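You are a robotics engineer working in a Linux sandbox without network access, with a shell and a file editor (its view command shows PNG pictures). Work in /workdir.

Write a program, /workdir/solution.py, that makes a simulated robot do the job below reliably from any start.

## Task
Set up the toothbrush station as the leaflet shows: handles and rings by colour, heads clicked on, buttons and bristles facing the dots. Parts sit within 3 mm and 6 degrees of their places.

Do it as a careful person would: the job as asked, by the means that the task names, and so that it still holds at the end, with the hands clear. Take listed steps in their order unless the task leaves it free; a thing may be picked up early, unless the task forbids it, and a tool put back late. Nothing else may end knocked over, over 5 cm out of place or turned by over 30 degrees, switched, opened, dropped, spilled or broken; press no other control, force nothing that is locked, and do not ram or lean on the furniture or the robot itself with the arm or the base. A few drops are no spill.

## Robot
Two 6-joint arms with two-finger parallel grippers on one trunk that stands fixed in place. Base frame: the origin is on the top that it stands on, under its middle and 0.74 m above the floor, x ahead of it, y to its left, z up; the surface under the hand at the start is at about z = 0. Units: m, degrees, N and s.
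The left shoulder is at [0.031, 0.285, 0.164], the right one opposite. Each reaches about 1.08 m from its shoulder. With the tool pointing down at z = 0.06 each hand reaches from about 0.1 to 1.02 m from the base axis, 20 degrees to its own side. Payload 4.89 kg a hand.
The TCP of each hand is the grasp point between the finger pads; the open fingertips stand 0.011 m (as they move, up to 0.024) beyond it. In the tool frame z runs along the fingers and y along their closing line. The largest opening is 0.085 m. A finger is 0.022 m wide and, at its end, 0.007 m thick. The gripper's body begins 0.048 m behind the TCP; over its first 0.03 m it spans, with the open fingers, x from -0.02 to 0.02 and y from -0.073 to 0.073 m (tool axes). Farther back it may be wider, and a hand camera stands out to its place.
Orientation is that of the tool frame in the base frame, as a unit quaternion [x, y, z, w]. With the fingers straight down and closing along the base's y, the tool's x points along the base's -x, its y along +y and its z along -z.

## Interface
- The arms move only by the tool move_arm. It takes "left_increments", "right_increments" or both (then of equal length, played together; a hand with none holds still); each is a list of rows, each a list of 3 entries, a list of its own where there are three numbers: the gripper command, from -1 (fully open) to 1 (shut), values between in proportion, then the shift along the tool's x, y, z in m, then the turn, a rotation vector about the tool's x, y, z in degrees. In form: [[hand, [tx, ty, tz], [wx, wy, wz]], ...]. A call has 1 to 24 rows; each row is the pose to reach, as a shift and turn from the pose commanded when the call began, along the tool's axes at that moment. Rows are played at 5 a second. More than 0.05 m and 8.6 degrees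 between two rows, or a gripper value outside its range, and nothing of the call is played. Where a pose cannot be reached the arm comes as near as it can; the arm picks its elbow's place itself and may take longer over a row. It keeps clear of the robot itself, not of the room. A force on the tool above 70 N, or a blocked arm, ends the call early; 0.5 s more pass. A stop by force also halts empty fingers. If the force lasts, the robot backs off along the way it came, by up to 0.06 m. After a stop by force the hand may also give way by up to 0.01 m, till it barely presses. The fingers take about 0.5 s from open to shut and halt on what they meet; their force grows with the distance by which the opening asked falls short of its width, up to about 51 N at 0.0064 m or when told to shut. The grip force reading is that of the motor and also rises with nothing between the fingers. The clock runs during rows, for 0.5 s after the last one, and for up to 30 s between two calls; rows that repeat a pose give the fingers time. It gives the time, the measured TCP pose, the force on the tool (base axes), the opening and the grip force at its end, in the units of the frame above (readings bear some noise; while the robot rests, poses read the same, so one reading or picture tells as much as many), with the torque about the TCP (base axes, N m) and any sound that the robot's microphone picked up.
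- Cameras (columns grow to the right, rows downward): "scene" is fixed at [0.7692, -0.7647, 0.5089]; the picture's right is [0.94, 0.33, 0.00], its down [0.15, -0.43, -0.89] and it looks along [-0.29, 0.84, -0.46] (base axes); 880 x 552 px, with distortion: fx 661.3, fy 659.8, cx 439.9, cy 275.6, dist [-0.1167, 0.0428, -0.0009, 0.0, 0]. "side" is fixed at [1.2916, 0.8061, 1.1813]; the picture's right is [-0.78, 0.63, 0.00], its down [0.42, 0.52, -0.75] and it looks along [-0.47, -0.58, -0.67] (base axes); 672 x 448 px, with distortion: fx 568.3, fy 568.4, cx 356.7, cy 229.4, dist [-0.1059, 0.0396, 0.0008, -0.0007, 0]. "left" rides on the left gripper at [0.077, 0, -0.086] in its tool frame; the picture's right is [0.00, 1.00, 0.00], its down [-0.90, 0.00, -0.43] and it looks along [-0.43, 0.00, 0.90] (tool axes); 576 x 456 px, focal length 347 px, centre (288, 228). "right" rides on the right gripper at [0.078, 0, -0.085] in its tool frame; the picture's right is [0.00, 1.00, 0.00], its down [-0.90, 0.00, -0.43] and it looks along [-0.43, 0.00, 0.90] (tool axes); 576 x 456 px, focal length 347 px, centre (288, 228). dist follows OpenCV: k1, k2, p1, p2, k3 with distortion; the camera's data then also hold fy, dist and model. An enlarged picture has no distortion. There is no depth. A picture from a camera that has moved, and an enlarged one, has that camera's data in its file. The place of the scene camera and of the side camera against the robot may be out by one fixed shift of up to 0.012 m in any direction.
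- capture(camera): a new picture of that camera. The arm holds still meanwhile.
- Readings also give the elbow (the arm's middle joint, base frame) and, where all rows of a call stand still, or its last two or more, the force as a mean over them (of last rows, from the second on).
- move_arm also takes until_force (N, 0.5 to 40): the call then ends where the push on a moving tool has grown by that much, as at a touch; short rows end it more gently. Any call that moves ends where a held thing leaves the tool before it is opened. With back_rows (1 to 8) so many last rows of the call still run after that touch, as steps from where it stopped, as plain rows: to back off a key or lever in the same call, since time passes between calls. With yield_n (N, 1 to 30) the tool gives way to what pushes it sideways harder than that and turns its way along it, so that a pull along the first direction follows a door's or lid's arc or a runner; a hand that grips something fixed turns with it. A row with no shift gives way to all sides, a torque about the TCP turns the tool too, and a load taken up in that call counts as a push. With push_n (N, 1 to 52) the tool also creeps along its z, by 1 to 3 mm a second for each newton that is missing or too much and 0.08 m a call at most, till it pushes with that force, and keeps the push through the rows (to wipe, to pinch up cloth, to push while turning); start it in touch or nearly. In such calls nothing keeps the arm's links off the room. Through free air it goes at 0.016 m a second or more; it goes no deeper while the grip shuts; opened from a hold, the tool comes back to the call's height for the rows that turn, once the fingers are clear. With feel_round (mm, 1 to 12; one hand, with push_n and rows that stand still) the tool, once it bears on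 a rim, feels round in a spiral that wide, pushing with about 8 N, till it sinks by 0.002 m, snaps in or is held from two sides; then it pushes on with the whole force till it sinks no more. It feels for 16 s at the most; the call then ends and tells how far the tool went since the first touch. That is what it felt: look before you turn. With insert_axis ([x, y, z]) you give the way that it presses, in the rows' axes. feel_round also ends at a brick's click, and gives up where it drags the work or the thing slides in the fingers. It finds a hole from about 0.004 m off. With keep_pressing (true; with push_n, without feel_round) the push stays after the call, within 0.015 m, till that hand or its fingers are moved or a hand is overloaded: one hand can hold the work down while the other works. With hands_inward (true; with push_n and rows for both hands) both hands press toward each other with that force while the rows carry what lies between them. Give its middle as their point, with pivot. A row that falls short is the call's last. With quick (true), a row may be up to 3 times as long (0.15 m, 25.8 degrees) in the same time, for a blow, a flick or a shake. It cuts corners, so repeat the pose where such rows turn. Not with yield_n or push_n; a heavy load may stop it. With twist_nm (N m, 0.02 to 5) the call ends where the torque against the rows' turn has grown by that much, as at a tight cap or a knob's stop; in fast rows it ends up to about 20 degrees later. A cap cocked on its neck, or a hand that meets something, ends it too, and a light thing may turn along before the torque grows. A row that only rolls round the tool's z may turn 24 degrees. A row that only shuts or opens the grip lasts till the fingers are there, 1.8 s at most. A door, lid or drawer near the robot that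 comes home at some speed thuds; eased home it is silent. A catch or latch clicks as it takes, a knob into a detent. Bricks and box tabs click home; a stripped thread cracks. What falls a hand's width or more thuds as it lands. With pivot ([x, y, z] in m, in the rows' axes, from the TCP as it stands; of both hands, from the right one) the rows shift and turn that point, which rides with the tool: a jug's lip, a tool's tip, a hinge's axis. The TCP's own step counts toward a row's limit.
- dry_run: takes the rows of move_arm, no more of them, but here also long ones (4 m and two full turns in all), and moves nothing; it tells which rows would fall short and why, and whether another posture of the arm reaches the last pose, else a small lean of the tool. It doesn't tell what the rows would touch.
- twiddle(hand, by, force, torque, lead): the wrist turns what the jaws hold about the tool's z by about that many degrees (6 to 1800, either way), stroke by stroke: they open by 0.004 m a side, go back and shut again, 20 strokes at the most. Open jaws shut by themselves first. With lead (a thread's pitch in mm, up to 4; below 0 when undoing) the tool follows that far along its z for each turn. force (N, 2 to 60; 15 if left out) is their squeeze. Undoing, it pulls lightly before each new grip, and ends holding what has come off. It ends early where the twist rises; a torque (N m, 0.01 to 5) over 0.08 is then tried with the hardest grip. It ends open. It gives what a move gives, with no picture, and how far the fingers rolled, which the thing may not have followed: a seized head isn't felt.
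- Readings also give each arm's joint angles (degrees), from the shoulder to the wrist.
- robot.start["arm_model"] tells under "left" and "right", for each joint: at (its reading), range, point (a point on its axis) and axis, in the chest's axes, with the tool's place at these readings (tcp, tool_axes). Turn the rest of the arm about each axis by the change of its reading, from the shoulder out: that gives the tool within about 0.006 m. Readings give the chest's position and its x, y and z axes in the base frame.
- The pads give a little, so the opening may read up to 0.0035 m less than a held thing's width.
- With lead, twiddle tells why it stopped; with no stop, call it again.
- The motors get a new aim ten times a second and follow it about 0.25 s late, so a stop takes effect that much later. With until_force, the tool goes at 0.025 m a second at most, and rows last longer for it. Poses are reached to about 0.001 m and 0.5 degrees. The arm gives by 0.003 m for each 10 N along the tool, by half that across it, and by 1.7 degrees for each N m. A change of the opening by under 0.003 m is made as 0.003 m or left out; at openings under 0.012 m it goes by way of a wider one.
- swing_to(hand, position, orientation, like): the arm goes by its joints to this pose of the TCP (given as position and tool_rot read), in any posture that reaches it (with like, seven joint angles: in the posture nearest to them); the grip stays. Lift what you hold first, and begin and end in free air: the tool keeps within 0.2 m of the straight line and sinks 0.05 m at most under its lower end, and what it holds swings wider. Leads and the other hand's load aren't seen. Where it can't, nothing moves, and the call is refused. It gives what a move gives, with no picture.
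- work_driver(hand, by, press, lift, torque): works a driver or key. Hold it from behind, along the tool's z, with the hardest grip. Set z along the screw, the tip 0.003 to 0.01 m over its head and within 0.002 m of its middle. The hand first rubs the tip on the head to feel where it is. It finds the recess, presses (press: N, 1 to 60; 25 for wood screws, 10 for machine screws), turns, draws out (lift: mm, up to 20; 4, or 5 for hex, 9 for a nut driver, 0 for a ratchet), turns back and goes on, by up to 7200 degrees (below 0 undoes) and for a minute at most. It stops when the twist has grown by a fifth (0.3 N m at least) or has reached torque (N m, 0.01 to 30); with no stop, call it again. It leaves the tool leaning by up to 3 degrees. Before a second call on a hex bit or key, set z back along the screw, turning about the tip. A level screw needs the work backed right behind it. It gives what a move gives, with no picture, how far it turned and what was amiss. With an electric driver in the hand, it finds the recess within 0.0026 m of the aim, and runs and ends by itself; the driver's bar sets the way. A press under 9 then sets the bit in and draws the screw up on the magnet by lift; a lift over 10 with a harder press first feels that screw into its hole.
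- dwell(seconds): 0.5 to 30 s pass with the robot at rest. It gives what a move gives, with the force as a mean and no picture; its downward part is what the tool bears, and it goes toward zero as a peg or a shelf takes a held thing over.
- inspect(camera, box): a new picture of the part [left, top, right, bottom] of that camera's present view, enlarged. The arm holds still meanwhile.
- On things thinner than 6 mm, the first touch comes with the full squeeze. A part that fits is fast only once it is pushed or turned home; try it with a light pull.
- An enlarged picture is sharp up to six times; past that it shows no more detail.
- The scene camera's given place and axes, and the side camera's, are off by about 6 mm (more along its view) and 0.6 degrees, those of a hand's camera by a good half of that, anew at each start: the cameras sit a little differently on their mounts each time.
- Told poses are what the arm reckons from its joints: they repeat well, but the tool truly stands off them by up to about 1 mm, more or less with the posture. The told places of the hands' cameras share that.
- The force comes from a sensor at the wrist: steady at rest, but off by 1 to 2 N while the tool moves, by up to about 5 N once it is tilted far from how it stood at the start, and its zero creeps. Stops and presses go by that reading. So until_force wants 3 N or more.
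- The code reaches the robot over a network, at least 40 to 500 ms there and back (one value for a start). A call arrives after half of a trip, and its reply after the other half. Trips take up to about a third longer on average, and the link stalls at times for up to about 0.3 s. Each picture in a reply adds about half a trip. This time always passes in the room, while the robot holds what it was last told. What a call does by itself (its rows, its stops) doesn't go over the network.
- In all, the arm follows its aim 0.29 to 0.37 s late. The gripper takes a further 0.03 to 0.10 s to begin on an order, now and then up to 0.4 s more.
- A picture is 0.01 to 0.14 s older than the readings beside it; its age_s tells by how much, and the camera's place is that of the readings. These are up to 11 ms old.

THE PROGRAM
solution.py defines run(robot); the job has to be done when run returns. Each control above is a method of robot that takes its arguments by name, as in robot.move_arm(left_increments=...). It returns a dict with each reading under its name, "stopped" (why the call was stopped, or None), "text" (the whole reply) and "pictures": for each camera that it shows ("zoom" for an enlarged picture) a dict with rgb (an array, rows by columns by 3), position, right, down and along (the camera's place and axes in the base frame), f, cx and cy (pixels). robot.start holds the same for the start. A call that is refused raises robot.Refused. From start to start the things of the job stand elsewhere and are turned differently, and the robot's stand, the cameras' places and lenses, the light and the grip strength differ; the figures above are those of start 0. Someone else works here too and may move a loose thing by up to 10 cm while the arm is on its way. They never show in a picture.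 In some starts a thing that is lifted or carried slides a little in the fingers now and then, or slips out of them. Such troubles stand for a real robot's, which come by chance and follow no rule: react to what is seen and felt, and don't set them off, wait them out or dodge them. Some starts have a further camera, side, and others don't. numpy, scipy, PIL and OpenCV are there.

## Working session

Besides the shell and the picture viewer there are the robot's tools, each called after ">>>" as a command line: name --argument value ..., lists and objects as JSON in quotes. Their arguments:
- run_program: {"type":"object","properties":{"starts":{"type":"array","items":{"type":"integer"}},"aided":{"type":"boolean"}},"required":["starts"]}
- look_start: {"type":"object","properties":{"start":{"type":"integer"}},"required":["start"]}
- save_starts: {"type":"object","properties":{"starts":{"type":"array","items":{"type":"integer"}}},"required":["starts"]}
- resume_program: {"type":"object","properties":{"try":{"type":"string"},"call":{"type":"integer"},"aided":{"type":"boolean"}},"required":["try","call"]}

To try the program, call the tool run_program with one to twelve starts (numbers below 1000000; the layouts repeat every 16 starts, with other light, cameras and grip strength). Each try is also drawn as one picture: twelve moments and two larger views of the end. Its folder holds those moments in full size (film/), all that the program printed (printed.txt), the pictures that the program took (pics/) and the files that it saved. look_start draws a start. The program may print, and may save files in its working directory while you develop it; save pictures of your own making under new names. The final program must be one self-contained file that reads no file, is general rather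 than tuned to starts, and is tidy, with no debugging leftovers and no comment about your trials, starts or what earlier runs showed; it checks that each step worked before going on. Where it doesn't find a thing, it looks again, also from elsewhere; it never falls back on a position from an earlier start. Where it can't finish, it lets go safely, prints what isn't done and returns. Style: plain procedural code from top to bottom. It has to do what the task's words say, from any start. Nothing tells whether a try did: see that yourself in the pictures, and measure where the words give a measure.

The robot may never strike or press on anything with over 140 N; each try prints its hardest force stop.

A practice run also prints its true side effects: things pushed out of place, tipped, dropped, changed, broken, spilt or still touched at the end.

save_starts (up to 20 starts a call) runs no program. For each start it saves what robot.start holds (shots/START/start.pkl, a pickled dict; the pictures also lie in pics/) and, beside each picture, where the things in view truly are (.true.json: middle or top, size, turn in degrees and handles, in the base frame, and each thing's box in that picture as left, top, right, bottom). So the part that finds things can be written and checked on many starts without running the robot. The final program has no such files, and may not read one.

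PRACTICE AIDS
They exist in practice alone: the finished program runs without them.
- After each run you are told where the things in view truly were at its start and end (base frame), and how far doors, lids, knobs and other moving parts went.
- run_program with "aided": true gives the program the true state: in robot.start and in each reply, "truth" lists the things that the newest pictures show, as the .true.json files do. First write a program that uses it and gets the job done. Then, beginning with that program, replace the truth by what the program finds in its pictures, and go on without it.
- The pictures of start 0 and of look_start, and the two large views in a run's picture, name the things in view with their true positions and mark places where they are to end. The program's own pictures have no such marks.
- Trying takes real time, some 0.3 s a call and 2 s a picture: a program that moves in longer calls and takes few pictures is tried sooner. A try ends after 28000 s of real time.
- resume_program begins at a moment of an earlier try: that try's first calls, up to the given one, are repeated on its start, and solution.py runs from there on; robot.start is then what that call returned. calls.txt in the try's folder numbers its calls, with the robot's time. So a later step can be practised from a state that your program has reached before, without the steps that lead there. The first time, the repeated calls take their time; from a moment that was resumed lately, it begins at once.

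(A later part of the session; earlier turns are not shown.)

```bash
cd /workdir && wc -l src/* && cat src/a_head* src/b_arm* src/c_pictures*
```

```text
  228 src/a_head.py
  185 src/b_arm.py
  275 src/c_pictures.py
  154 src/d_stand.py
  130 src/e_parts.py
  180 src/f_hand.py
  291 src/g_job.py
 1443 total
"""Set up the toothbrush station: handles into the stand, rings on, heads clicked on.

The right hand does the work and finds everything with its own camera. Poses are 4 x 4
matrices in the base frame. A part's own frame has its origin in the middle of its foot,
z along its axis and x toward its button or bristles. A step whose check fails raises
RuntimeError; the hand then lets go safely, looks over the board again and starts it anew.
"""
from itertools import product

import cv2
import numpy as np
from numpy.linalg import inv, norm
from scipy.optimize import least_squares
from scipy.spatial import ConvexHull, cKDTree
from scipy.spatial.transform import Rotation

# The kit, in metres.
BOARD_Z = 0.008
PEG_Z = 0.014
DECK_Z = 0.024
RIM_Z = 0.042
BOARD_HALF = np.array([0.165, 0.34])
SOCKET_PITCH = 0.06
DOT_AHEAD = 0.0313
HEIGHT = {"handle": 0.151, "ring": 0.008, "head": 0.077}
RADIUS = {"handle": 0.013, "ring": 0.0095, "head": 0.0075}
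SEAT_HEIGHT = {"handle": 0.0, "ring": 0.125, "head": 0.133}
HOLDER = {"handle": "cup", "ring": "peg", "head": "pin"}

# Hue, its tolerance and the least saturation of each colour.
COLOURS = {"teal": (172, 26, 0.25), "pink": (338, 22, 0.18),
           "yellow": (53, 16, 0.36), "purple": (275, 28, 0.22)}

# How each part is gripped: the fingertips' height on it, the width there and the opening on the way.
TIPS_AT = {"handle": 0.0835, "ring": 0.0015, "head": 0.0535}
LYING_TIPS_AT = {"handle": (0.04, 0.065), "ring": (0.002, 0.005), "head": (0.01, 0.02)}
WIDTH = {"handle": 0.025, "ring": 0.0187, "head": 0.011}
OPENING = {"handle": 0.042, "ring": 0.034, "head": 0.03}

# How it is put on: the side from which the camera watches (degrees from the dots), and the
# heights over its seat at which it is lined up and at which it first meets the seat's edge.
WATCH_FROM = {"handle": -90, "ring": -90, "head": 0}
HOVER = {"handle": 0.045, "ring": 0.041, "head": 0.044}
ENTRY = {"handle": 0.018, "ring": 0.008, "head": 0.018}
ATTEMPTS = 8

# The leaflet's top edge, which the upper arm has to stay behind: from the board's middle, and over the table.
LEAFLET_TOP = np.array([-0.36, 0.0, 0.265])

# The robot.
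FULL_OPENING = 0.085
PAD_HALF = 0.011
CRUISE_Z = 0.28
UP = np.array([0.0, 0.0, 1.0])

cell = {}


def require(condition, trouble):
    if not condition:
        raise RuntimeError(trouble)


# ---------------------------------------------------------------- geometry

def frame(shift=(0, 0, 0), turn=(0, 0, 0)):
    pose = np.eye(4)
    pose[:3, :3] = Rotation.from_rotvec(turn, degrees=True).as_matrix()
    pose[:3, 3] = shift
    return pose


def upright(place, yaw=0.0):
    return frame(place, (0, 0, yaw))


def downward(place, yaw=0.0):
    return upright(place, yaw) @ frame(turn=(0, 180, 0))


def from_axes(place, x, z):
    """The pose with this z axis whose x axis comes nearest to the given one."""
    y = unit(np.cross(z, x))
    pose = np.eye(4)
    pose[:3] = np.column_stack([np.cross(y, z), y, z, place])
    return pose


def shifted(pose, shift):
    moved = pose.copy()
    moved[:3, 3] += shift
    return moved


def lifted(pose, rise):
    return shifted(pose, (0, 0, rise))


def raised(pose, z):
    return lifted(pose, z - pose[2, 3])


def spun(pose, angle):
    return pose @ frame(turn=(0, 0, angle))


def transform(pose, points):
    return np.asarray(points, float) @ pose[:3, :3].T + pose[:3, 3]


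def turn_of(pose):
    return Rotation.from_matrix(pose[:3, :3]).as_rotvec(degrees=True)


def bearing_of(vector):
    return np.degrees(np.arctan2(vector[1], vector[0]))


def yaw_of(pose):
    return bearing_of(pose[:3, 0])


def tilt_of(pose):
    return np.degrees(np.arccos(np.clip(pose[2, 2], -1, 1)))


def heading(angle):
    return np.array([np.cos(np.radians(angle)), np.sin(np.radians(angle)), 0.0])


def unit(vector):
    return vector / norm(vector)


def wrap(angle):
    return (angle + 180) % 360 - 180


def ramp(value, zero, one):
    return np.clip((value - zero) / (one - zero), 0, 1)


def lattice(xs, ys, z=0.0):
    """A grid of points at one height, with rows along y and columns along x."""
    return np.dstack([*np.meshgrid(xs, ys), np.full((len(ys), len(xs)), z)])


# ---------------------------------------------------------------- shapes

def lathe(*profile):
    """Points on a solid of revolution, from (radius, height) pairs in mm."""
    a = np.linspace(0, 2 * np.pi, 48, endpoint=False)
    return np.vstack([np.c_[r * np.cos(a), r * np.sin(a), np.full(48, z)] for r, z in profile]) / 1000


def block(xs, ys, zs, rounding=0.0):
    """Points on a box given by its spans in mm, with rounded edges."""
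    corners = np.array(list(product(xs, ys, zs)), float)
    corners -= rounding * np.sign(corners - corners.mean(0))
    ball = lathe(*[(np.cos(a), np.sin(a)) for a in np.linspace(-np.pi / 2, np.pi / 2, 7)])[::4] * 1000
    return np.unique((corners[:, None] + rounding * ball).reshape(-1, 3), axis=0) / 1000


def skin(pieces, spacing):
    """Points spread over the faces of convex pieces."""
    random, points = np.random.default_rng(0), list(pieces)
    for piece in pieces:
        faces = piece[ConvexHull(piece).simplices]
        areas = norm(np.cross(faces[:, 1] - faces[:, 0], faces[:, 2] - faces[:, 0]), axis=1) / 2
        chosen = random.choice(len(faces), int(1.5 * areas.sum() / spacing ** 2), p=areas / areas.sum())
        points.append(np.einsum("nk,nkd->nd", random.dirichlet((1, 1, 1), len(chosen)), faces[chosen]))
    return np.vstack(points)


BODY = lathe((12, 0), (13, 1), (13, 80), (10.5, 123.6), (9.1, 125))
COLLAR = lathe((5.5, 125), (5.5, 131.8), (4.3, 133))
COLLAR_TOP = COLLAR[48:]
SHAFT = lathe((2, 133), (2, 150), (1, 151))
BUTTON, BUTTON_FACE, BUTTON_BAND = (transform(frame((0, 0, 0.075), (0, 90, 0)), lathe(*profile)) for profile in
                                    (((5.5, 12.5), (5.5, 14.2)), ((2, 14.2), (4, 14.2)), ((7.8, 12),)))
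RING = lathe((9, 0), (9.5, 0.5), (9.5, 7.5), (9, 8))
RING_ON = RING + (0, 0, SEAT_HEIGHT["ring"])
COLLAR_WALL = lathe((5.5, 128.5))[np.arange(-5, 6)]
OVER_RING = lathe((8.5, 138.5))[[19, 20, 21, 27, 28, 29]]
FOOT = lathe((7.5, 0), (7.5, 20), (3.3, 42))
NECK = lathe((3.3, 42), (3.3, 55))
PLATE = block((-2.75, 2.75), (-5.75, 5.75), (55, 77), 2.2)
BRISTLES = block((2, 11.5), (-4.5, 4.5), (57, 75))
BRUSH = lathe((13, 54), (13, 78))
SOCKETS = np.array([(0, (index - 1.5) * SOCKET_PITCH, 0) for index in range(4)])
DOTS = SOCKETS + (DOT_AHEAD, 0, 0)

# Each thing is a union of convex pieces. "ringed" is a handle with its ring on.
PIECES = {"handle": [BODY, COLLAR, SHAFT], "ringed": [BODY, RING_ON, SHAFT], "ring": [RING],
          "head": [FOOT, NECK, PLATE, BRISTLES],
          "stand": [block((-37, 43), (-125, 125), (-16, 0))]
          + [lathe((18, 0), (18, 18)) + place for place in SOCKETS]
          + [lathe((7.5, 0), (7.5, 0.1)) + place for place in DOTS],
          "cup": [lathe((18.5, 0), (18.5, 12))], "peg": [lathe((8, 0), (8, 6)), lathe((4, 6), (4, 12))],
          "pin": [lathe((1.5, 0), (1.5, 10))]}
SKIN = {kind: skin(pieces, 0.002) for kind, pieces in PIECES.items()}

# Room left round the board for what stands there: the leaflet behind it, lower things at its ends.
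KEEP_OUT = skin([np.vstack([block((-400, -178), (-340, 340), (-8, -7)), block((-400, -330), (-340, 340), (271, 272))]),
                 block((-300, -50), (-500, -352), (-8, 82)), block((-300, -50), (400, 500), (-8, 32))], 0.008)


def solids_of(thing):
    return [transform(thing["pose"], piece) for piece in PIECES[thing["kind"]]]


def middle_of(thing):
    return transform(thing["pose"], PIECES[thing["kind"]][0].mean(0))


def is_lying(pose):
    return tilt_of(pose) > 40


def on_board(points, beyond=0.0):
    local = transform(inv(cell["board"]), points)
    return np.all(np.abs(local[..., :2]) < BOARD_HALF + beyond, -1)


def forget(thing):
    cell["things"] = [other for other in cell["things"] if other is not thing]


# ---------------------------------------------------------------- the arm and the room it needs

def arm_at(place, direction):
    """For a tool at this place and direction: the shoulder's swing, the wrist's middle and its second axis."""
    wrist = place - 0.242 * direction
    outward = wrist - cell["shoulder"]
    swing = bearing_of(outward) - np.degrees(np.arcsin(0.127 / max(norm(outward[:2]), 0.2)))
    return swing, wrist, unit(np.cross(direction, heading(swing + 90)))


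def roll_of(pose):
    """The angle of the wrist's last joint."""
    ahead = arm_at(pose[:3, 3], pose[:3, 2])[2]
    return bearing_of(-ahead @ pose[:3, :3])


def rolled(place, direction, roll):
    return spun(from_axes(place, -arm_at(place, direction)[2], direction), -roll)


def arm_joints(pose):
    """The wrist's middle, its two other joints and the elbow, or None where the arm can't take the pose."""
    swing, wrist, ahead = arm_at(pose[:3, 3], pose[:3, 2])
    second = wrist - 0.1 * ahead
    first = second - 0.127 * heading(swing + 90)
    outward = first - cell["shoulder"]
    reach = norm(outward)
    if swing < cell["least_swing"] or abs(roll_of(pose)) > 174 or tilt_of(pose) < 115 or not 0.22 < reach < 0.79:
        return None
    rise = np.arcsin(outward[2] / reach) + np.arccos((0.425 ** 2 + reach ** 2 - 0.392 ** 2) / (0.85 * reach))
    along = np.cos(rise) * heading(swing) + np.sin(rise) * UP
    to_leaflet = np.array([cell["board"][0, 3], 0, 0]) + LEAFLET_TOP - cell["shoulder"] - 0.138 * heading(swing + 90)
    if to_leaflet[::2] @ unit(along[::2] * (-1, 1))[::-1] < 0.04:
        return None
    return wrist, second, first, cell["shoulder"] + 0.425 * along


def tip_of(opening):
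    """How far the fingertips stand beyond the TCP."""
    return np.sqrt(0.0575 ** 2 - (opening / 2 - 0.0055) ** 2) - 0.033


def beads(start, end, count, radius, xs=(0,)):
    return [(x + dx, y, z, radius) for x, y, z in np.linspace(start, end, count) for dx in xs]


def hand_balls(opening):
    """Balls (x, y, z, radius) that fill the gripper, its camera and the wrist's last link, in the tool frame."""
    half, tip = 500 * opening, 1000 * tip_of(opening)
    finger = np.array(beads((0, half, tip), (0, half + 7, tip), 3, 0, (-11, -6, 0, 6, 11))
                      + beads((0, half + 3.5, tip - 3.5), (0, half + 3.5, tip - 34), 7, 3.8, (-7.5, 0, 7.5))
                      + beads((0, half + 8, tip - 22), (0, half + 25, tip - 51), 5, 6, (-7, 7))
                      + beads((0, half + 25, tip - 51), (0, 60, -80), 4, 9, (-6, 6))
                      + beads((0, half + 8, tip - 45), (0, 13, -77), 4, 5, (-14, 0, 14)))
    body = beads((0, 0, -108), (0, 0, -240), 5, 44) + [(80, 0, -96, 28), (-50, 0, -105, 28)]
    return np.vstack([finger, finger * (1, -1, 1, 1), body]) / 1000


def obstacles(part=None):
    """All that is known to be in the way, but for this part and what the hand holds."""
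    points = [transform(thing["pose"], SKIN[thing["kind"]]) for thing in cell["things"]
              if thing is not part and thing is not cell["load"]]
    return cKDTree(np.vstack(points + [transform(cell["board"], KEEP_OUT)]), balanced_tree=False)


def is_free(tree, pose, balls, margin):
    """Whether the arm can take the pose with so much room round itself and these balls of the tool frame."""
    joints = arm_joints(pose)
    if joints is None:
        return False
    arm = np.array(beads(*joints[:2], 3, 0.052) + beads(*joints[1:3], 3, 0.052) + beads(*joints[2:], 7, 0.048))
    places, radii = np.vstack([transform(pose, balls[:, :3]), arm[:, :3]]), np.r_[balls[:, 3], arm[:, 3]]
    if np.any(places[:, 2] - radii < BOARD_Z * on_board(places, 0.003) + np.where(radii > 0.02, 0.01, 0.0005)):
        return False
    return all(np.all(tree.query(places[group], distance_upper_bound=radii[group].max() + margin)[0]
                      >= radii[group] + margin) for group in (radii < 0.02, radii >= 0.02))


# ---------------------------------------------------------------- moving

def tool_pose(hand="right"):
    pose = np.eye(4)
    pose[:3, :3] = Rotation.from_quat(cell["reply"][hand + "_tool_rot"]).as_matrix()
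    pose[:3, 3] = cell["reply"][hand + "_position"]
    return pose


def width():
    return cell["reply"]["right_width"]


def play(poses, **options):
    """One call of move_arm through the given poses; False if it was stopped or fell short."""
    grip = float(np.clip(1 - 2 * cell["opening"] / FULL_OPENING, -1, 1))
    steps = [inv(cell["aim"]) @ pose for pose in poses]
    rows = [[grip, step[:3, 3].tolist(), turn_of(step).tolist()] for step in steps]
    reply = cell["reply"] = cell["robot"].move_arm(right_increments=rows, **options)
    arrived = not reply["stopped"] and "out of reach" not in reply["text"]
    cell["aim"] = poses[-1] if arrived else tool_pose()
    cell["snapped"] = cell["snapped"] or "snap" in reply["text"]
    part = cell["load"]
    if part:
        part["pose"] = tool_pose() @ cell["held"]
        if "left the tool" in reply["text"] or width() < 0.7 * cell["gripped"]:
            cell["load"] = None
            forget(part)
            raise RuntimeError("it slipped out of the fingers")
    return arrived


def between(start, goal, share):
    """The pose so far along the straight way, with the wrist's last joint kept within its range."""
    place, direction = ((1 - share) * start[:3, column] + share * goal[:3, column] for column in (3, 2))
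    return rolled(place, unit(direction), (1 - share) * roll_of(start) + share * roll_of(goal))


def path(start, goals, step):
    poses = []
    for goal in goals:
        marks = [between(start, goal, share) for share in np.linspace(0, 1, 9)]
        turning = 8 * max(norm(turn_of(inv(a) @ b)) for a, b in zip(marks, marks[1:]))
        count = int(max(norm(goal[:3, 3] - start[:3, 3]) / step, turning / 7.5) + 0.99)
        poses += [between(start, goal, k / count) for k in range(1, count + 1)]
        start = goal
    return poses


def move(*goals, step=0.04, **options):
    """Go through the goals along straight lines; False if the arm was stopped on the way."""
    poses = path(cell["aim"], goals, step) + [goals[-1]]
    for first in range(0, len(poses), 24):
        if not play(poses[first:first + 24], **options):
            return False
    if abs(cell["reply"]["right_contact_force"][2]) < 3:
        error = inv(cell["aim"]) @ tool_pose()
        cell["aim"] = cell["aim"] @ frame(0.3 * error[:3, 3], 0.3 * turn_of(error))
    return True


def travel(goal, descend=True):
    """Go up, across and down to the goal; what is held goes no higher than it has to, with room to slide."""
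    start, part, tree = cell["aim"], cell["load"], obstacles()
    balls = hand_balls(max(width(), cell["opening"]))
    lowest, detours = CRUISE_Z, [(0, 0)]
    if part:
        lowest = max(start[2, 3], goal[2, 3])
        points = transform(cell["held"], np.vstack([SKIN[part["kind"]][::7] - sag * UP for sag in (0, 0.012)]))
< truncated lines 385-410 >
...ening"] = opening
    play([cell["aim"]] * 2)


def park_left_hand():
    """Take the idle hand up and out to its own side."""
    start = tool_pose("left")
    way = np.array([0.42, 0.5, 0.42]) - start[:3, 3]
    rows = [[-1.0, ((way * (share, share, min(1, 3 * share))) @ start[:3, :3]).tolist(), [0, 0, 0]]
            for share in np.linspace(0, 1, 25)[1:]]
    cell["reply"] = cell["robot"].move_arm(left_increments=rows)


# ---------------------------------------------------------------- pictures

def camera_pose(picture):
    return from_axes(picture["position"], picture["right"], unit(np.array(picture["along"], float)))


def make_view(picture):
    tool = camera_pose(picture) @ inv(cell["told_mount"])
    return {"tool": tool, "camera": tool @ cell["mount"], "f": picture["f"], "rgb": picture["rgb"],
            "centre": np.array([picture["cx"], picture["cy"]]) - 0.5, "gain": cell["gain"],
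            "opening": width(), "maps": {}}


def project(view, points):
    local = (np.asarray(points, float) - view["camera"][:3, 3]) @ view["camera"][:3, :3]
    return view["centre"] + view["f"] * local[..., :2] / np.maximum(local[..., 2:], 0.005)


def backproject(view, pixels, z):
    flat = (np.asarray(pixels, float) - view["centre"]) / view["f"]
    rays = np.concatenate([flat, np.ones(flat.shape[:-1] + (1,))], -1) @ view["camera"][:3, :3].T
    eye = view["camera"][:3, 3]
    return eye + rays * (z - eye[2]) / np.minimum(rays[..., 2:], -0.05)


def pixel_size(view, place):
    return norm(place - view["camera"][:3, 3]) / view["f"]


def view_from(tool):
    """The lens and pose of the whole picture for a tool pose."""
    picture = cell["robot"].start["pictures"]["right"]
    return {"camera": tool @ cell["mount"], "f": picture["f"], "centre": np.array([picture["cx"], picture["cy"]]),
            "size": np.array(picture["rgb"].shape[1::-1], float)}


def look(points=None, margin=0.012):
    """A picture of the hand's camera, enlarged on the given points if there are any."""
    if points is not None:
        whole = view_from(tool_pose())
        pixels, pad = project(whole, points), margin / pixel_size(whole, np.mean(points, 0))
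        low, high = pixels.min(0) - pad, pixels.max(0) + pad
        share = max(np.max((high - low) / whole["size"]), 1 / 6)
        if share < 0.9:
            corner = np.clip((low + high - share * whole["size"]) / 2, 0, (1 - share) * whole["size"])
            box = [int(value) for value in (*corner, *(corner + share * whole["size"]))]
            return make_view(cell["robot"].inspect(camera="right", box=box)["pictures"]["zoom"])
    return make_view(cell["robot"].capture(camera="right")["pictures"]["right"])


def stand_off(place, bearing, slant, height=CRUISE_Z):
    """Put the camera where it sees the place from about this bearing, slant degrees off the vertical."""
    offset, cell["opening"] = cell["mount"][:3, 3], FULL_OPENING
    rise = height - offset[2] - place[2]
    tree, balls = obstacles(), hand_balls(FULL_OPENING)
    turns = (0, 15, -15, 30, -30, 50, -50)
    options = product(turns + (75, -75, 110, -110), (1, 0.5), (0, 10, 20, 30), turns)
    for aside, share, lean, turn in sorted(options, key=lambda o: 2 * abs(o[0]) - 80 * o[1] + o[2] + abs(o[3]) / 2):
        eye = place + rise * (np.tan(np.radians(share * slant)) * heading(bearing + aside) + (0, 0, 1))
        pose = frame(eye, (-lean, 0, 0)) @ downward((0, 0, 0), bearing + aside + 180 + turn) @ frame(-offset)
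        view = view_from(pose)
        u, v = project(view, place) / view["size"]
        if 0.17 < u < 0.83 and 0.12 < v < 0.6 and is_free(tree, pose, balls, 0.02):
            return travel(pose)
    raise RuntimeError("the camera can't be brought there")


def sample(image, pixels, outside=0.0):
    pixels = np.asarray(pixels, np.float32)
    values = cv2.remap(image, pixels.reshape(len(pixels), -1, 2), None, cv2.INTER_LINEAR, borderValue=(outside,) * 3)
    return values.reshape(pixels.shape[:-1] + image.shape[2:])


def image_of(view):
    if "image" not in view["maps"]:
        view["maps"]["image"] = cv2.GaussianBlur(view["rgb"].astype(np.float32), (0, 0), 0.8) * view["gain"] / 255
    return view["maps"]["image"]


def blueness_of(view):
    """How blue each pixel is, as a share of how blue the board is in this picture."""
    image = image_of(view)
    blueness = (image[..., 2] - image[..., 0]) / (image[..., 2] + image[..., 0] + 0.02)
    board = lattice(*[np.arange(-half, half, 0.008) for half in BOARD_HALF])
    values = sample(blueness, project(view, transform(cell["board"], board)))
    values = values[values > 0.4 * cell["blue"]]
    return blueness / (np.percentile(values, 35) if len(values) > 10 else cell["blue"])


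def colour_map(view, colour):
    """How much each pixel looks like the colour, from 0 to 1."""
    if colour not in view["maps"]:
        hue, saturation, value = cv2.split(cv2.cvtColor(image_of(view), cv2.COLOR_RGB2HSV))
        if colour == "white":
            tinted = np.where(np.abs(wrap(hue - 220)) < 30, 0, ramp(saturation, 0.22, 0.36))
            likeness = ramp(blueness_of(view), 0.75, 0.25) * (1 - tinted) * ramp(value, 0.12, 0.22)
        elif colour == "blue":
            likeness = ramp(np.abs(wrap(hue - 220)), 25, 15) * ramp(blueness_of(view), 0.4, 0.7)
        else:
            middle, spread, least = COLOURS[colour]
            likeness = (ramp(np.abs(wrap(hue - middle)), spread + 5, spread - 5)
                        * ramp(saturation, least - 0.06, least + 0.06) * ramp(value, 0.04, 0.08))
        view["maps"][colour] = likeness.astype(np.float32)
    return view["maps"][colour]


def paint(view, solids, grow=0):
    """The pixels that convex solids, given by points in the base frame, cover."""
    mask = np.zeros(view["rgb"].shape[:2], np.uint8)
    for solid in solids:
        hull = cv2.convexHull(np.clip(project(view, solid), -5000, 5000).astype(np.float32))
        cv2.fillConvexPoly(mask, np.round(hull * 16).astype(np.int32), 1, shift=4)
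    return cv2.dilate(mask, np.ones((2 * grow + 1,) * 2, np.uint8)) if grow else mask


def fingers(view):
    half, tip = 500 * view["opening"], 1000 * tip_of(view["opening"]) + 1
    pieces = [block((-12, 12), (half - 0.5, half + 9), (tip - 40, tip)),
              block((-15, 15), (half + 6, half + 30), (-50, tip - 20))]
    return [transform(view["tool"], piece * (1, side, 1)) for piece in pieces for side in (1, -1)]


def blind(view, part):
    """The pixels that can tell nothing about a part: something hides it there, or has its colour."""
    eye, white, solids = view["camera"][:3, 3], part["colour"] == "white", []
    low = solids_of(part)[0][:, 2].min() < RIM_Z - 0.003
    for thing in cell["things"]:
        if thing is part or thing["kind"] == "pin":
            continue
        if thing["kind"] in ("stand", "cup", "peg") and not white:
            solids += solids_of(thing)[thing["kind"] == "stand":] * int(low and thing["kind"] != "peg")
        elif white or thing["colour"] == part["colour"] or norm(middle_of(thing) - eye) < norm(middle_of(part) - eye):
            solids += solids_of(thing)
    mask = paint(view, solids, 2) | paint(view, fingers(view))
    if white:
        board = block(*[(-half, half) for half in 1000 * BOARD_HALF - 4], (0, 0))
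        mask |= 1 - paint(view, [transform(cell["board"], board)])
    return mask


# ---------------------------------------------------------------- fitting shapes to pictures

def layers_of(view, kind, colour, pose):
    """What shows of a part, colour by colour: its pieces, their likeness and the pixels to leave out."""
    def covered(*pieces):
        return paint(view, [transform(pose, piece) for piece in pieces], 1)

    likeness = colour_map(view, colour)
    if kind == "button":
        return [([BUTTON], pale_map(view, colour, pose), 1 - covered(BODY, BUTTON))]
    if kind == "handle":
        return [([BODY], likeness, covered(COLLAR, SHAFT)), ([COLLAR], 1 - likeness, covered(SHAFT) | (1 - covered(BODY)))]
    if kind == "ringed":
        return [([BODY, RING_ON], likeness, covered(SHAFT)), ([COLLAR_TOP], 1 - likeness, covered(SHAFT))]
    if kind == "head" and is_lying(pose):
        return [([FOOT, NECK], likeness, covered(BRUSH))]
    return [(PIECES[kind], likeness, 0)]


def pale_map(view, colour, pose):
    """How pale each pixel is against the body of the handle at this pose."""
    saturation = cv2.cvtColor(image_of(view), cv2.COLOR_RGB2HSV)[..., 1]
    body = (paint(view, [transform(pose, BODY)]) > 0) & (colour_map(view, colour) > 0.5)
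    usual = np.median(saturation[body]) if body.any() else 0.5
    return ramp(saturation, 0.7 * usual, 0.35 * usual).astype(np.float32)


def outline(view, pieces, pose, hidden):
    """Points along the silhouette of a shape, in its own frame, and their outward normals."""
    points, normals = [], []
    for piece in pieces:
        pixels = project(view, transform(pose, piece))
        first = cv2.convexHull(pixels.astype(np.float32), returnPoints=False).ravel()
        second = np.roll(first, -1)
        sides = pixels[second] - pixels[first]
        lengths = norm(sides, axis=1) + 1e-9
        ends = np.cumsum(lengths)
        along = np.arange(0, ends[-1], max(2.0, ends[-1] / 250))
        k = np.searchsorted(ends, along)
        share = 1 - (ends[k] - along) / lengths[k]
        points.append(piece[first[k]] + share[:, None] * (piece[second[k]] - piece[first[k]]))
        normals.append(sides[k, ::-1] * (1, -1) / lengths[k, None])
    points, normals = np.vstack(points), np.vstack(normals)
    pixels = project(view, transform(pose, points))
    own = paint(view, [transform(pose, piece) for piece in pieces])
    free = (sample(own, pixels + 2.5 * normals, 1) == 0) & (sample(hidden, pixels, 1) == 0)
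    return points[free], normals[free]


def find_edges(view, likeness, pixels, normals, reach):
    """For each outline point, how far along its normal the picture's edge lies, and how clear it is."""
    steps = np.arange(-reach - 6, reach + 7)
    lines = pixels[:, None] + steps[:, None] * normals[:, None]
    total = np.cumsum(sample(likeness, lines), 1)
    k = np.arange(6, len(steps) - 6)
    drop = (total[:, k - 1] - total[:, k - 5] - total[:, k + 4] + total[:, k]) / 4
    drop *= sample(np.ones_like(likeness), lines[:, k + 4]) > 0.99
    best = np.argmax(drop * (1 - 0.4 * (steps[k] / reach) ** 2), 1)
    rows = np.arange(len(pixels))
    colours = sample(image_of(view), lines)
    change = np.pad(norm(colours[:, 2:] - colours[:, :-2], axis=2), ((0, 0), (1, 1)))
    near = k[best][:, None] + np.arange(-2, 3)
    peak = near[rows, np.argmax(change[rows[:, None], near], 1)]
    before, at, after = (change[rows, peak + i] for i in (-1, 0, 1))
    fine = np.clip(0.5 * (after - before) / np.maximum(2 * at - before - after, 1e-6), -0.5, 0.5)
    return steps[peak] + fine, drop[rows, best]


def fit(views, part, pose, slack, reach=0.004, pivot=0.0, kind=None):
    """Refine a part's pose on its edges, searching so far from its outline.

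    slack is how far it may shift (mm) and turn (degrees) in its own frame, about the point at
    height pivot on its axis. Returns the pose and the share of the outline that lies on an edge.
    """
    slack, x, centre = np.asarray(slack, float), np.zeros(6), np.array([0, 0, pivot])
    masks = [paint(view, fingers(view)) if kind == "button" else blind(view, part) for view in views]

    def placed(values):
        return pose @ frame(centre + values[:3] * slack[:3] / 1000, values[3:] * slack[3:]) @ frame(-centre)

    def misses(values):
        at = placed(values)
        return np.concatenate([np.sum((project(view, transform(at, points)) - edges) * normals, 1) / grain
                               for view, points, normals, edges, grain in matches])

    for span in (reach, reach, reach / 2, 0.0015, 0.001, 0.001):
        now, matches, count = placed(x), [], 0
        for view, mask in zip(views, masks):
            scale = pixel_size(view, middle_of(dict(part, pose=now)))
            for pieces, likeness, hidden in layers_of(view, kind or part["kind"], part["colour"], now):
                points, normals = outline(view, pieces, now, mask | hidden)
                if len(points) > 0:
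                    pixels = project(view, transform(now, points))
                    offsets, clarity = find_edges(view, likeness, pixels, normals, max(3, int(span / scale)))
                    edges, good = pixels + offsets[:, None] * normals, clarity > 0.25
                    count += len(points)
                    matches.append((view, points[good], normals[good], edges[good], max(0.5, 0.00012 / scale)))
        if sum(len(match[1]) for match in matches) < 12:
            return pose, 0.0
        for _ in range(5):
            miss = misses(x)
            slopes = np.column_stack([(misses(x + 1e-3 * e) - miss) / 1e-3 if free else 0 * miss
                                      for e, free in zip(np.eye(6), slack)])
            weights = 0.1 / (1 + (miss / max(1.0, 1.5 * np.median(np.abs(miss)))) ** 2 / 2) ** 2
            x -= np.linalg.solve(slopes.T @ (weights[:, None] * slopes) + np.eye(6), slopes.T @ (weights * miss) + x)
    return placed(x), float(np.sum(np.abs(misses(x)) < 2.5) / count)


def best_fit(view, part, guesses, *terms):
    """The best of the fits from several guesses; the first guess is preferred if it does nearly as well."""
    fits = [fit([view], part, guess, *terms) for guess in guesses]
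    return fits[int(np.argmax([quality + 0.03 * (k == 0) for k, (_, quality) in enumerate(fits)]))]


def overlap(views, masks, part, pose):
    """How well a part at this pose fills the patches of its colour and no more, up to 1."""
    pieces = PIECES[part["kind"]][:4 if part["kind"] == "head" else 1]
    solids = [transform(pose, piece) for piece in pieces]
    scores, shares = [], []
    for view, mask in zip(views, masks):
        low, high = (extreme(project(view, np.vstack(solids)), 0) for extreme in (np.min, np.max))
        band = max(2, int(0.003 / pixel_size(view, solids[0].mean(0))))
        if np.any(high < 0) or np.any(low > mask.shape[::-1]):
            continue
        box = tuple(slice(max(0, int(low[k]) - band), int(high[k]) + band + 2) for k in (1, 0))
        inside, seen, likeness = paint(view, solids)[box], 1 - mask[box], colour_map(view, part["colour"])[box]
        if not np.any(inside & seen):
            continue
        around = cv2.dilate(inside, np.ones((2 * band + 1,) * 2, np.uint8)) - inside
        area = sum(cv2.contourArea(cv2.convexHull(project(view, solid).astype(np.float32))) for solid in solids)
        shares.append(min(1.0, np.sum(inside & seen) / area))
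        scores.append(cv2.mean(likeness, inside & seen)[0] - cv2.mean(likeness, around & seen)[0])
    return float(np.average(scores, weights=shares) * ramp(max(shares), 0.15, 0.5)) if scores else 0.0
```

```bash
cd /workdir && cat src/d_stand* src/e_parts*
```

```text
# ---------------------------------------------------------------- the stand, the board and the camera's mount

def chroma_of(patch):
    tint = patch / (patch.sum(2, keepdims=True) + 0.05)
    return tint, norm(tint - tint.mean(2, keepdims=True), axis=2).astype(np.float32)


def dot_contrast(chroma, spacing):
    """How much more colourful a dot-sized disc is than the band round it, on a map seen from above."""
    cells = np.arange(-0.011, 0.0111, spacing)
    radius = norm(lattice(cells, cells), axis=2)
    disc, rim = radius < 0.0055, (radius > 0.008) & (radius < 0.0105)
    return cv2.filter2D(chroma, -1, disc / disc.sum() - rim / rim.sum())


def read_dot(view, place, reach):
    """The pixel of the dot within reach of the place and the name of its colour, or None."""
    grid = lattice(*[np.arange(-72, 73) * 0.00025] * 2)
    radius = norm(grid, axis=2)
    for search in (reach, 0.002):
        patch = sample(image_of(view), project(view, place + grid), np.nan)
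        if np.isnan(patch[radius < 0.009]).any():
            return None
        tint, chroma = chroma_of(np.nan_to_num(patch))
        best = np.unravel_index(np.argmax(np.where(radius <= search, dot_contrast(chroma, 0.00025), -1)), radius.shape)
        place = place + grid[best]
    disc, rim, gap = radius < 0.0055, (radius > 0.008) & (radius < 0.0105), (radius > 0.0078) & (radius < 0.0085)
    inner, outer = np.median(tint[disc], 0), np.median(tint[rim], 0)
    if norm(inner - outer) < 0.012:
        return None
    share = ramp((tint - outer) @ (inner - outer) / norm(inner - outer) ** 2, 0.3, 0.7) * (radius < 0.0085)
    if share[disc].mean() < 0.85 or share[gap].mean() > 0.25:
        return None
    middle = place - grid[best] + np.sum(grid * share[..., None], (0, 1)) / share.sum()
    hue = cv2.cvtColor(np.float32([[inner / outer]]), cv2.COLOR_RGB2HSV)[0, 0, 0]
    return project(view, middle), min(COLOURS, key=lambda colour: abs(wrap(hue - COLOURS[colour][0])))


def stand_from_dots(views, stand, reach):
    """The stand's pose from the dots near where they are expected, or None if under two show."""
    found = [(index, backproject(view, dot[0], DECK_Z)) for view in views
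             for index, place in enumerate(transform(stand, DOTS))
             if (dot := read_dot(view, place, reach)) and cell["colours"][index] in (None, dot[1])]
    if len({index for index, _ in found}) < 2:
        return None

    def misses(x):
        places = transform(upright((x[0], x[1], DECK_Z), x[2]), DOTS)
        return np.concatenate([places[index] - seen for index, seen in found])

    best = least_squares(misses, [*stand[:2, 3], yaw_of(stand)], loss="soft_l1", f_scale=0.0003, x_scale=[1, 1, 500])
    return upright((*best.x[:2], DECK_Z), best.x[2]) if np.median(np.abs(best.fun)) < 0.002 else None


def spot_stand(view):
    """The stand shows as four coloured dots in a row along the edge of a bright slab; None if it doesn't."""
    grid = lattice(np.arange(0.25, 0.85, 0.001), np.arange(-0.55, 0.45, 0.001), DECK_Z)
    top = sample(image_of(view), project(view, grid))
    brightness = cv2.blur(top.min(2), (15, 15))
    dots = dot_contrast(chroma_of(top)[1], 0.001) * cv2.erode(top.max(2), np.ones((19, 19), np.uint8))
    peaks = np.argwhere((dots == cv2.dilate(dots, np.ones((15, 15), np.uint8))) & (dots > 0.004))
    peaks = sorted(peaks, key=lambda peak: -dots[tuple(peak)])[:25]
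    guesses = [upright(grid[tuple(peak)], yaw) @ frame(-dot) for peak, dot, yaw in product(peaks, DOTS[::3], range(0, 360, 2))]
    if not guesses:
        return None
    probes = np.vstack([DOTS, SOCKETS + (-0.026, 0.015, 0), SOCKETS + (0.088, 0.015, 0)])
    cells = (np.array([transform(guess, probes) for guess in guesses]) - grid[0, 0])[..., :2] * 1000
    light = sample(brightness, cells[:, 4:])
    scores = np.sort(sample(cv2.dilate(dots, np.ones((3, 3), np.uint8)), cells[:, :4]), 1) @ (1, 3, 0.2, 0.2)
    best = np.argmax(scores * (np.median(light[:, :4], 1) > 1.2 * np.median(light[:, 4:], 1)))
    return stand_from_dots([view], guesses[best], 0.006)


def set_stand(pose):
    """Note the stand's pose; if it has moved, what is fitted on it has gone along."""
    stand = cell["stand"]
    if norm(transform(pose, DOTS) - transform(stand["pose"], DOTS), axis=1).max() > 0.002:
        for thing in cell["things"]:
            if "seat" in thing:
                thing["pose"] = pose @ inv(stand["pose"]) @ thing["pose"]
    stand["pose"] = pose


def find_stand():
    for x, y, yaw in ((0.47, -0.08, 0), (0.5, -0.2, 20), (0.5, 0.06, -20), (0.53, -0.12, 90), (0.55, -0.05, 160)):
        require(move(raised(cell["aim"], 0.35), downward((x, y, 0.35), yaw)), "the arm was stopped on its way")
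        pose = spot_stand(look())
        if pose is not None:
            return pose
    raise RuntimeError("the stand can't be found")


def find_board(views):
    """Slide a rectangle of the board's size to where it covers the most blue."""
    spacing, stand = 0.002, cell["stand"]["pose"]
    grid = lattice(np.arange(-0.35, 0.3, spacing), np.arange(-0.5, 0.5, spacing), BOARD_Z - DECK_Z)
    pixels = [project(view, transform(stand, grid)) for view in views]
    votes = sum(sample(colour_map(view, "blue") - 0.5, at) * (1 - sample(paint(view, fingers(view)), at))
                for view, at in zip(views, pixels))
    cover = cv2.blur(np.clip(votes, -0.5, 0.5), tuple(int(cells) for cells in 2 * BOARD_HALF / spacing),
                     borderType=cv2.BORDER_CONSTANT)
    cell["board"] = stand @ frame(grid[np.unravel_index(np.argmax(cover), cover.shape)])


def calibrate(turned):
    """Find the camera's true mount, its white balance and the dots' colours from views round the stand."""
    stand = find_stand()
    cell["board"] = stand @ frame((-0.03, 0, BOARD_Z - DECK_Z))
    views, sightings = [], []
    for turn, slant, height in ((-90, 12, 0.28), (-45, 22, 0.25), (0, 8, 0.22), (0, 20, 0.32),
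                                (45, 12, 0.25), (90, 22, 0.28), (170, 18, 0.25)):
        stand_off(stand[:3, 3], yaw_of(stand) + 180 + turn + turned, slant, height)
        view = look(transform(stand, DOTS), 0.03)
        views.append(view)
        seen = stand_from_dots([view], stand, 0.016)
        if seen is not None:
            sightings += [(view, index, *dot) for index, place in enumerate(transform(seen, DOTS))
                          if (dot := read_dot(view, place, 0.004))]
    votes = np.array([[sum((i, name) == (index, colour) for _, i, _, name in sightings) for colour in COLOURS]
                      for index in range(4)])
    require(len(sightings) >= 12 and len(set(votes.argmax(1))) == 4, "the dots on the stand can't be made out")

    def mount(x):
        return cell["told_mount"] @ frame(x[:3] / 1000, x[3:6] / 10)

    def pose(x):
        return upright((x[6] / 1000, x[7] / 1000, DECK_Z), x[8] / 5)

    def misses(x):
        places = transform(pose(x), DOTS)
        return np.concatenate([(project(dict(view, camera=view["tool"] @ mount(x)), places[index]) - pixel)
                               * 350 / view["f"] for view, index, pixel, _ in sightings] + [x[:6] * 0.02])

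    start = np.r_[np.zeros(6), stand[:2, 3] * 1000, yaw_of(stand) * 5]
    best = least_squares(misses, least_squares(misses, start).x, loss="soft_l1", f_scale=0.2)
    require(np.percentile(np.abs(best.fun), 85) < 0.6, "the views of the stand don't agree")
    cell["mount"], cell["stand"]["pose"] = mount(best.x), pose(best.x)

    def colours_at(xs, z):
        points = transform(pose(best.x), lattice(xs, (-0.115, -0.06, 0, 0.06, 0.115), z).reshape(-1, 3))
        values = np.vstack([sample(image_of(view), project(dict(view, camera=view["tool"] @ cell["mount"]), points))
                            / view["gain"] for view in views])
        return values[(values.max(1) < 0.97) & (values.min(1) > 0.02)]

    whites = colours_at((-0.028, 0.024), 0)
    whites = whites[whites.min(1) > 0.35]
    if len(whites) > 3:
        cell["gain"] = np.clip(np.median(whites.mean(1, keepdims=True) / whites, 0), 0.85, 1.15).astype(np.float32)
    red, _, blue = (colours_at((-0.06, 0.065), BOARD_Z - DECK_Z) * cell["gain"]).T
    if len(red) > 3:
        cell["blue"] = max(0.08, np.median((blue - red) / (blue + red + 0.02)))
    cell["colours"] = [list(COLOURS)[k] for k in votes.argmax(1)]


# ---------------------------------------------------------------- finding the loose parts

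def loose(kind, colour=None):
    return [thing for thing in cell["things"]
            if thing["kind"] == kind and colour in (None, thing["colour"]) and "seat" not in thing]


def patches(view, kind, colour):
    """The pixels of each patch of the colour that could be such a part and that nothing known explains."""
    above_all = {"kind": kind, "colour": colour, "pose": upright(view["camera"][:3, 3])}
    explained = blind(view, above_all) | paint(view, solids_of(cell["stand"])[-4:], 2)
    mask = (colour_map(view, colour) > 0.5).astype(np.uint8) & (1 - explained)
    count, labels, stats, middles = cv2.connectedComponentsWithStats(mask)
    side_area, found = 2 * RADIUS[kind] * max(2 * RADIUS[kind], HEIGHT[kind]), []
    for k in range(1, count):
        place = backproject(view, middles[k], 0.03)
        if on_board(place, 0.08) and 0.08 < stats[k, cv2.CC_STAT_AREA] * pixel_size(view, place) ** 2 / side_area < 2:
            found.append(np.argwhere(labels == k)[:, ::-1])
    return found


def standing_guesses(view, kind, pixels):
    levels = (BOARD_Z, PEG_Z, DECK_Z) if kind == "ring" else (BOARD_Z, DECK_Z)
    yaws = yaw_of(cell["stand"]["pose"]) + np.arange(0, 360, 30 if kind == "head" else 360)
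    return [raised(upright(backproject(view, pixels.mean(0), level + share * HEIGHT[kind]), yaw), level)
            for level, share, yaw in product(levels, (0.3, 0.45, 0.6), yaws)]


def lying_guesses(view, kind, pixels):
    guesses = []
    for level in (BOARD_Z, DECK_Z, RIM_Z):
        points = backproject(view, pixels, level + RADIUS[kind])
        long_way = bearing_of(np.linalg.eigh(np.cov(points[:, :2].T))[1][:, 1])
        turns = range(0, 180, 20) if kind == "ring" else (0, 180)
        shares, slopes = ((0.5,), (0,)) if kind == "ring" else ((0.3, 0.4, 0.5), (0, 0.25, -0.25))
        for turn, share, slope in product(turns, shares, slopes):
            axis = unit(heading(long_way + turn) + (0, 0, slope))
            guesses.append(from_axes(points.mean(0) - share * HEIGHT[kind] * axis, UP, axis))
    return guesses


def fit_loose(views, part, pose):
    """Fit a guess freely; if it then nearly stands on the board, a peg or the stand, set it right on that."""
    kind = part["kind"]
    spin = 20 * (kind == "head" and not is_lying(pose))
    pose = fit(views, part, pose, (8, 8, 8, 6, 6, spin), 0.008, HEIGHT[kind] / 2)[0]
    middle = middle_of(dict(part, pose=pose))
    x, y, _ = transform(inv(cell["stand"]["pose"]), middle)
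    levels = [DECK_Z] if abs(x) < 0.04 and abs(y) < 0.125 else [BOARD_Z * on_board(middle)] + [PEG_Z] * (kind == "ring")
    level = min(levels, key=lambda z: abs(z - pose[2, 3]))
    if tilt_of(pose) < (20 if kind == "ring" else 5) and abs(level - pose[2, 3]) < 0.008:
        pose = fit(views, part, upright((*middle[:2], level), yaw_of(pose)), (4, 4, 0, 0, 0, spin))[0]
    return pose


def explain(views, view, kind, colour, pixels):
    """The part that fits a patch best, standing or lying, and its score."""
    part = {"kind": kind, "colour": colour, "pose": upright(backproject(view, pixels.mean(0), BOARD_Z))}
    masks, best = [blind(other, part) for other in views], (0.0, part)
    for guesses in (standing_guesses, lying_guesses):
        guess = max(guesses(view, kind, pixels), key=lambda pose: overlap(views, masks, part, pose))
        found = dict(part, pose=fit_loose(views, part, guess))
        score = overlap(views, [blind(other, found) for other in views], found, found["pose"])
        if score - 0.05 * is_lying(found["pose"]) > best[0] and on_board(middle_of(found), 0.03):
            best = score, found
        if best[0] > 0.7:
            break
    return best


def spot_parts(views, kind, colour, count):
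    """Note up to so many more parts of this kind and colour that the pictures show."""
    sightings = [(view, pixels) for view in views for pixels in patches(view, kind, colour)]
    found = []
    for view, pixels in sorted(sightings, key=lambda sighting: -len(sighting[1]))[:40]:
        sure = [part for score, part in found if score > 0.6]
        if len(sure) < count and sample(paint(view, sum(map(solids_of, sure), []), 3), pixels).mean() < 0.5:
            found.append(explain(views, view, kind, colour, pixels))
    chosen = []
    for score, part in sorted(found, key=lambda entry: -entry[0]):
        if score > 0.4 and all(norm(middle_of(part) - middle_of(other)) > 0.014 for other in chosen):
            chosen.append(part)
    cell["things"] += chosen[:count]
    return chosen[:count]


def count_of(kind, colour=None):
    kinds = {"handle": ("handle", "ringed"), "ring": ("ring", "ringed"), "head": ("head",)}[kind]
    return sum(thing["kind"] in kinds and colour in (None, thing["colour"]) for thing in cell["things"])


def survey(bearing):
    """Look along the board from one side and note the stand's place and the parts that are not known yet."""
    first, views = len(cell["things"]) == 1, []
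    for y in (0.24, 0.12, 0, -0.12, -0.24):
        stand_off(transform(cell["board"], (0, y, 0)), yaw_of(cell["board"]) + bearing, 17, 0.33)
        views.append(look())
    if cell["unsure"]:
        stand = stand_from_dots(views, cell["stand"]["pose"], 0.012)
        set_stand(find_stand() if stand is None else stand)
        for thing in [thing for kind in HEIGHT for thing in loose(kind)]:
            forget(thing)
        cell["unsure"] = False
    if first:
        find_board(views)
    for kind, colour in [*product(("handle", "ring"), COLOURS), ("head", "white")]:
        missing = (4 if kind == "head" else 1) - count_of(kind, colour)
        for part in spot_parts(views, kind, colour, missing) if missing > 0 else []:
            if first and tilt_of(part["pose"]) < 1:
                cell["things"].append({"kind": HOLDER[kind], "colour": "", "pose": raised(part["pose"], BOARD_Z)})


def is_on_holder(part):
    return tilt_of(part["pose"]) < 1 and any(norm((holder["pose"] - part["pose"])[:2, 3]) < 0.003
                                             for holder in loose(HOLDER[part["kind"]]))


def look_closer(part):
    """Find a part anew in enlarged pictures from both its sides."""
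    points, views = np.vstack(solids_of(part)), []
    across = bearing_of(part["pose"][:3, 2]) + 90 if is_lying(part["pose"]) else yaw_of(cell["board"]) + 90
    for bearing in (across, across + 180):
        stand_off(points.mean(0), bearing, 24)
        views.append(look(points, 0.025))
    forget(part)
    found = spot_parts(views, part["kind"], part["colour"], 1)
    require(found, "it isn't where it was seen")
    return found[0]
```

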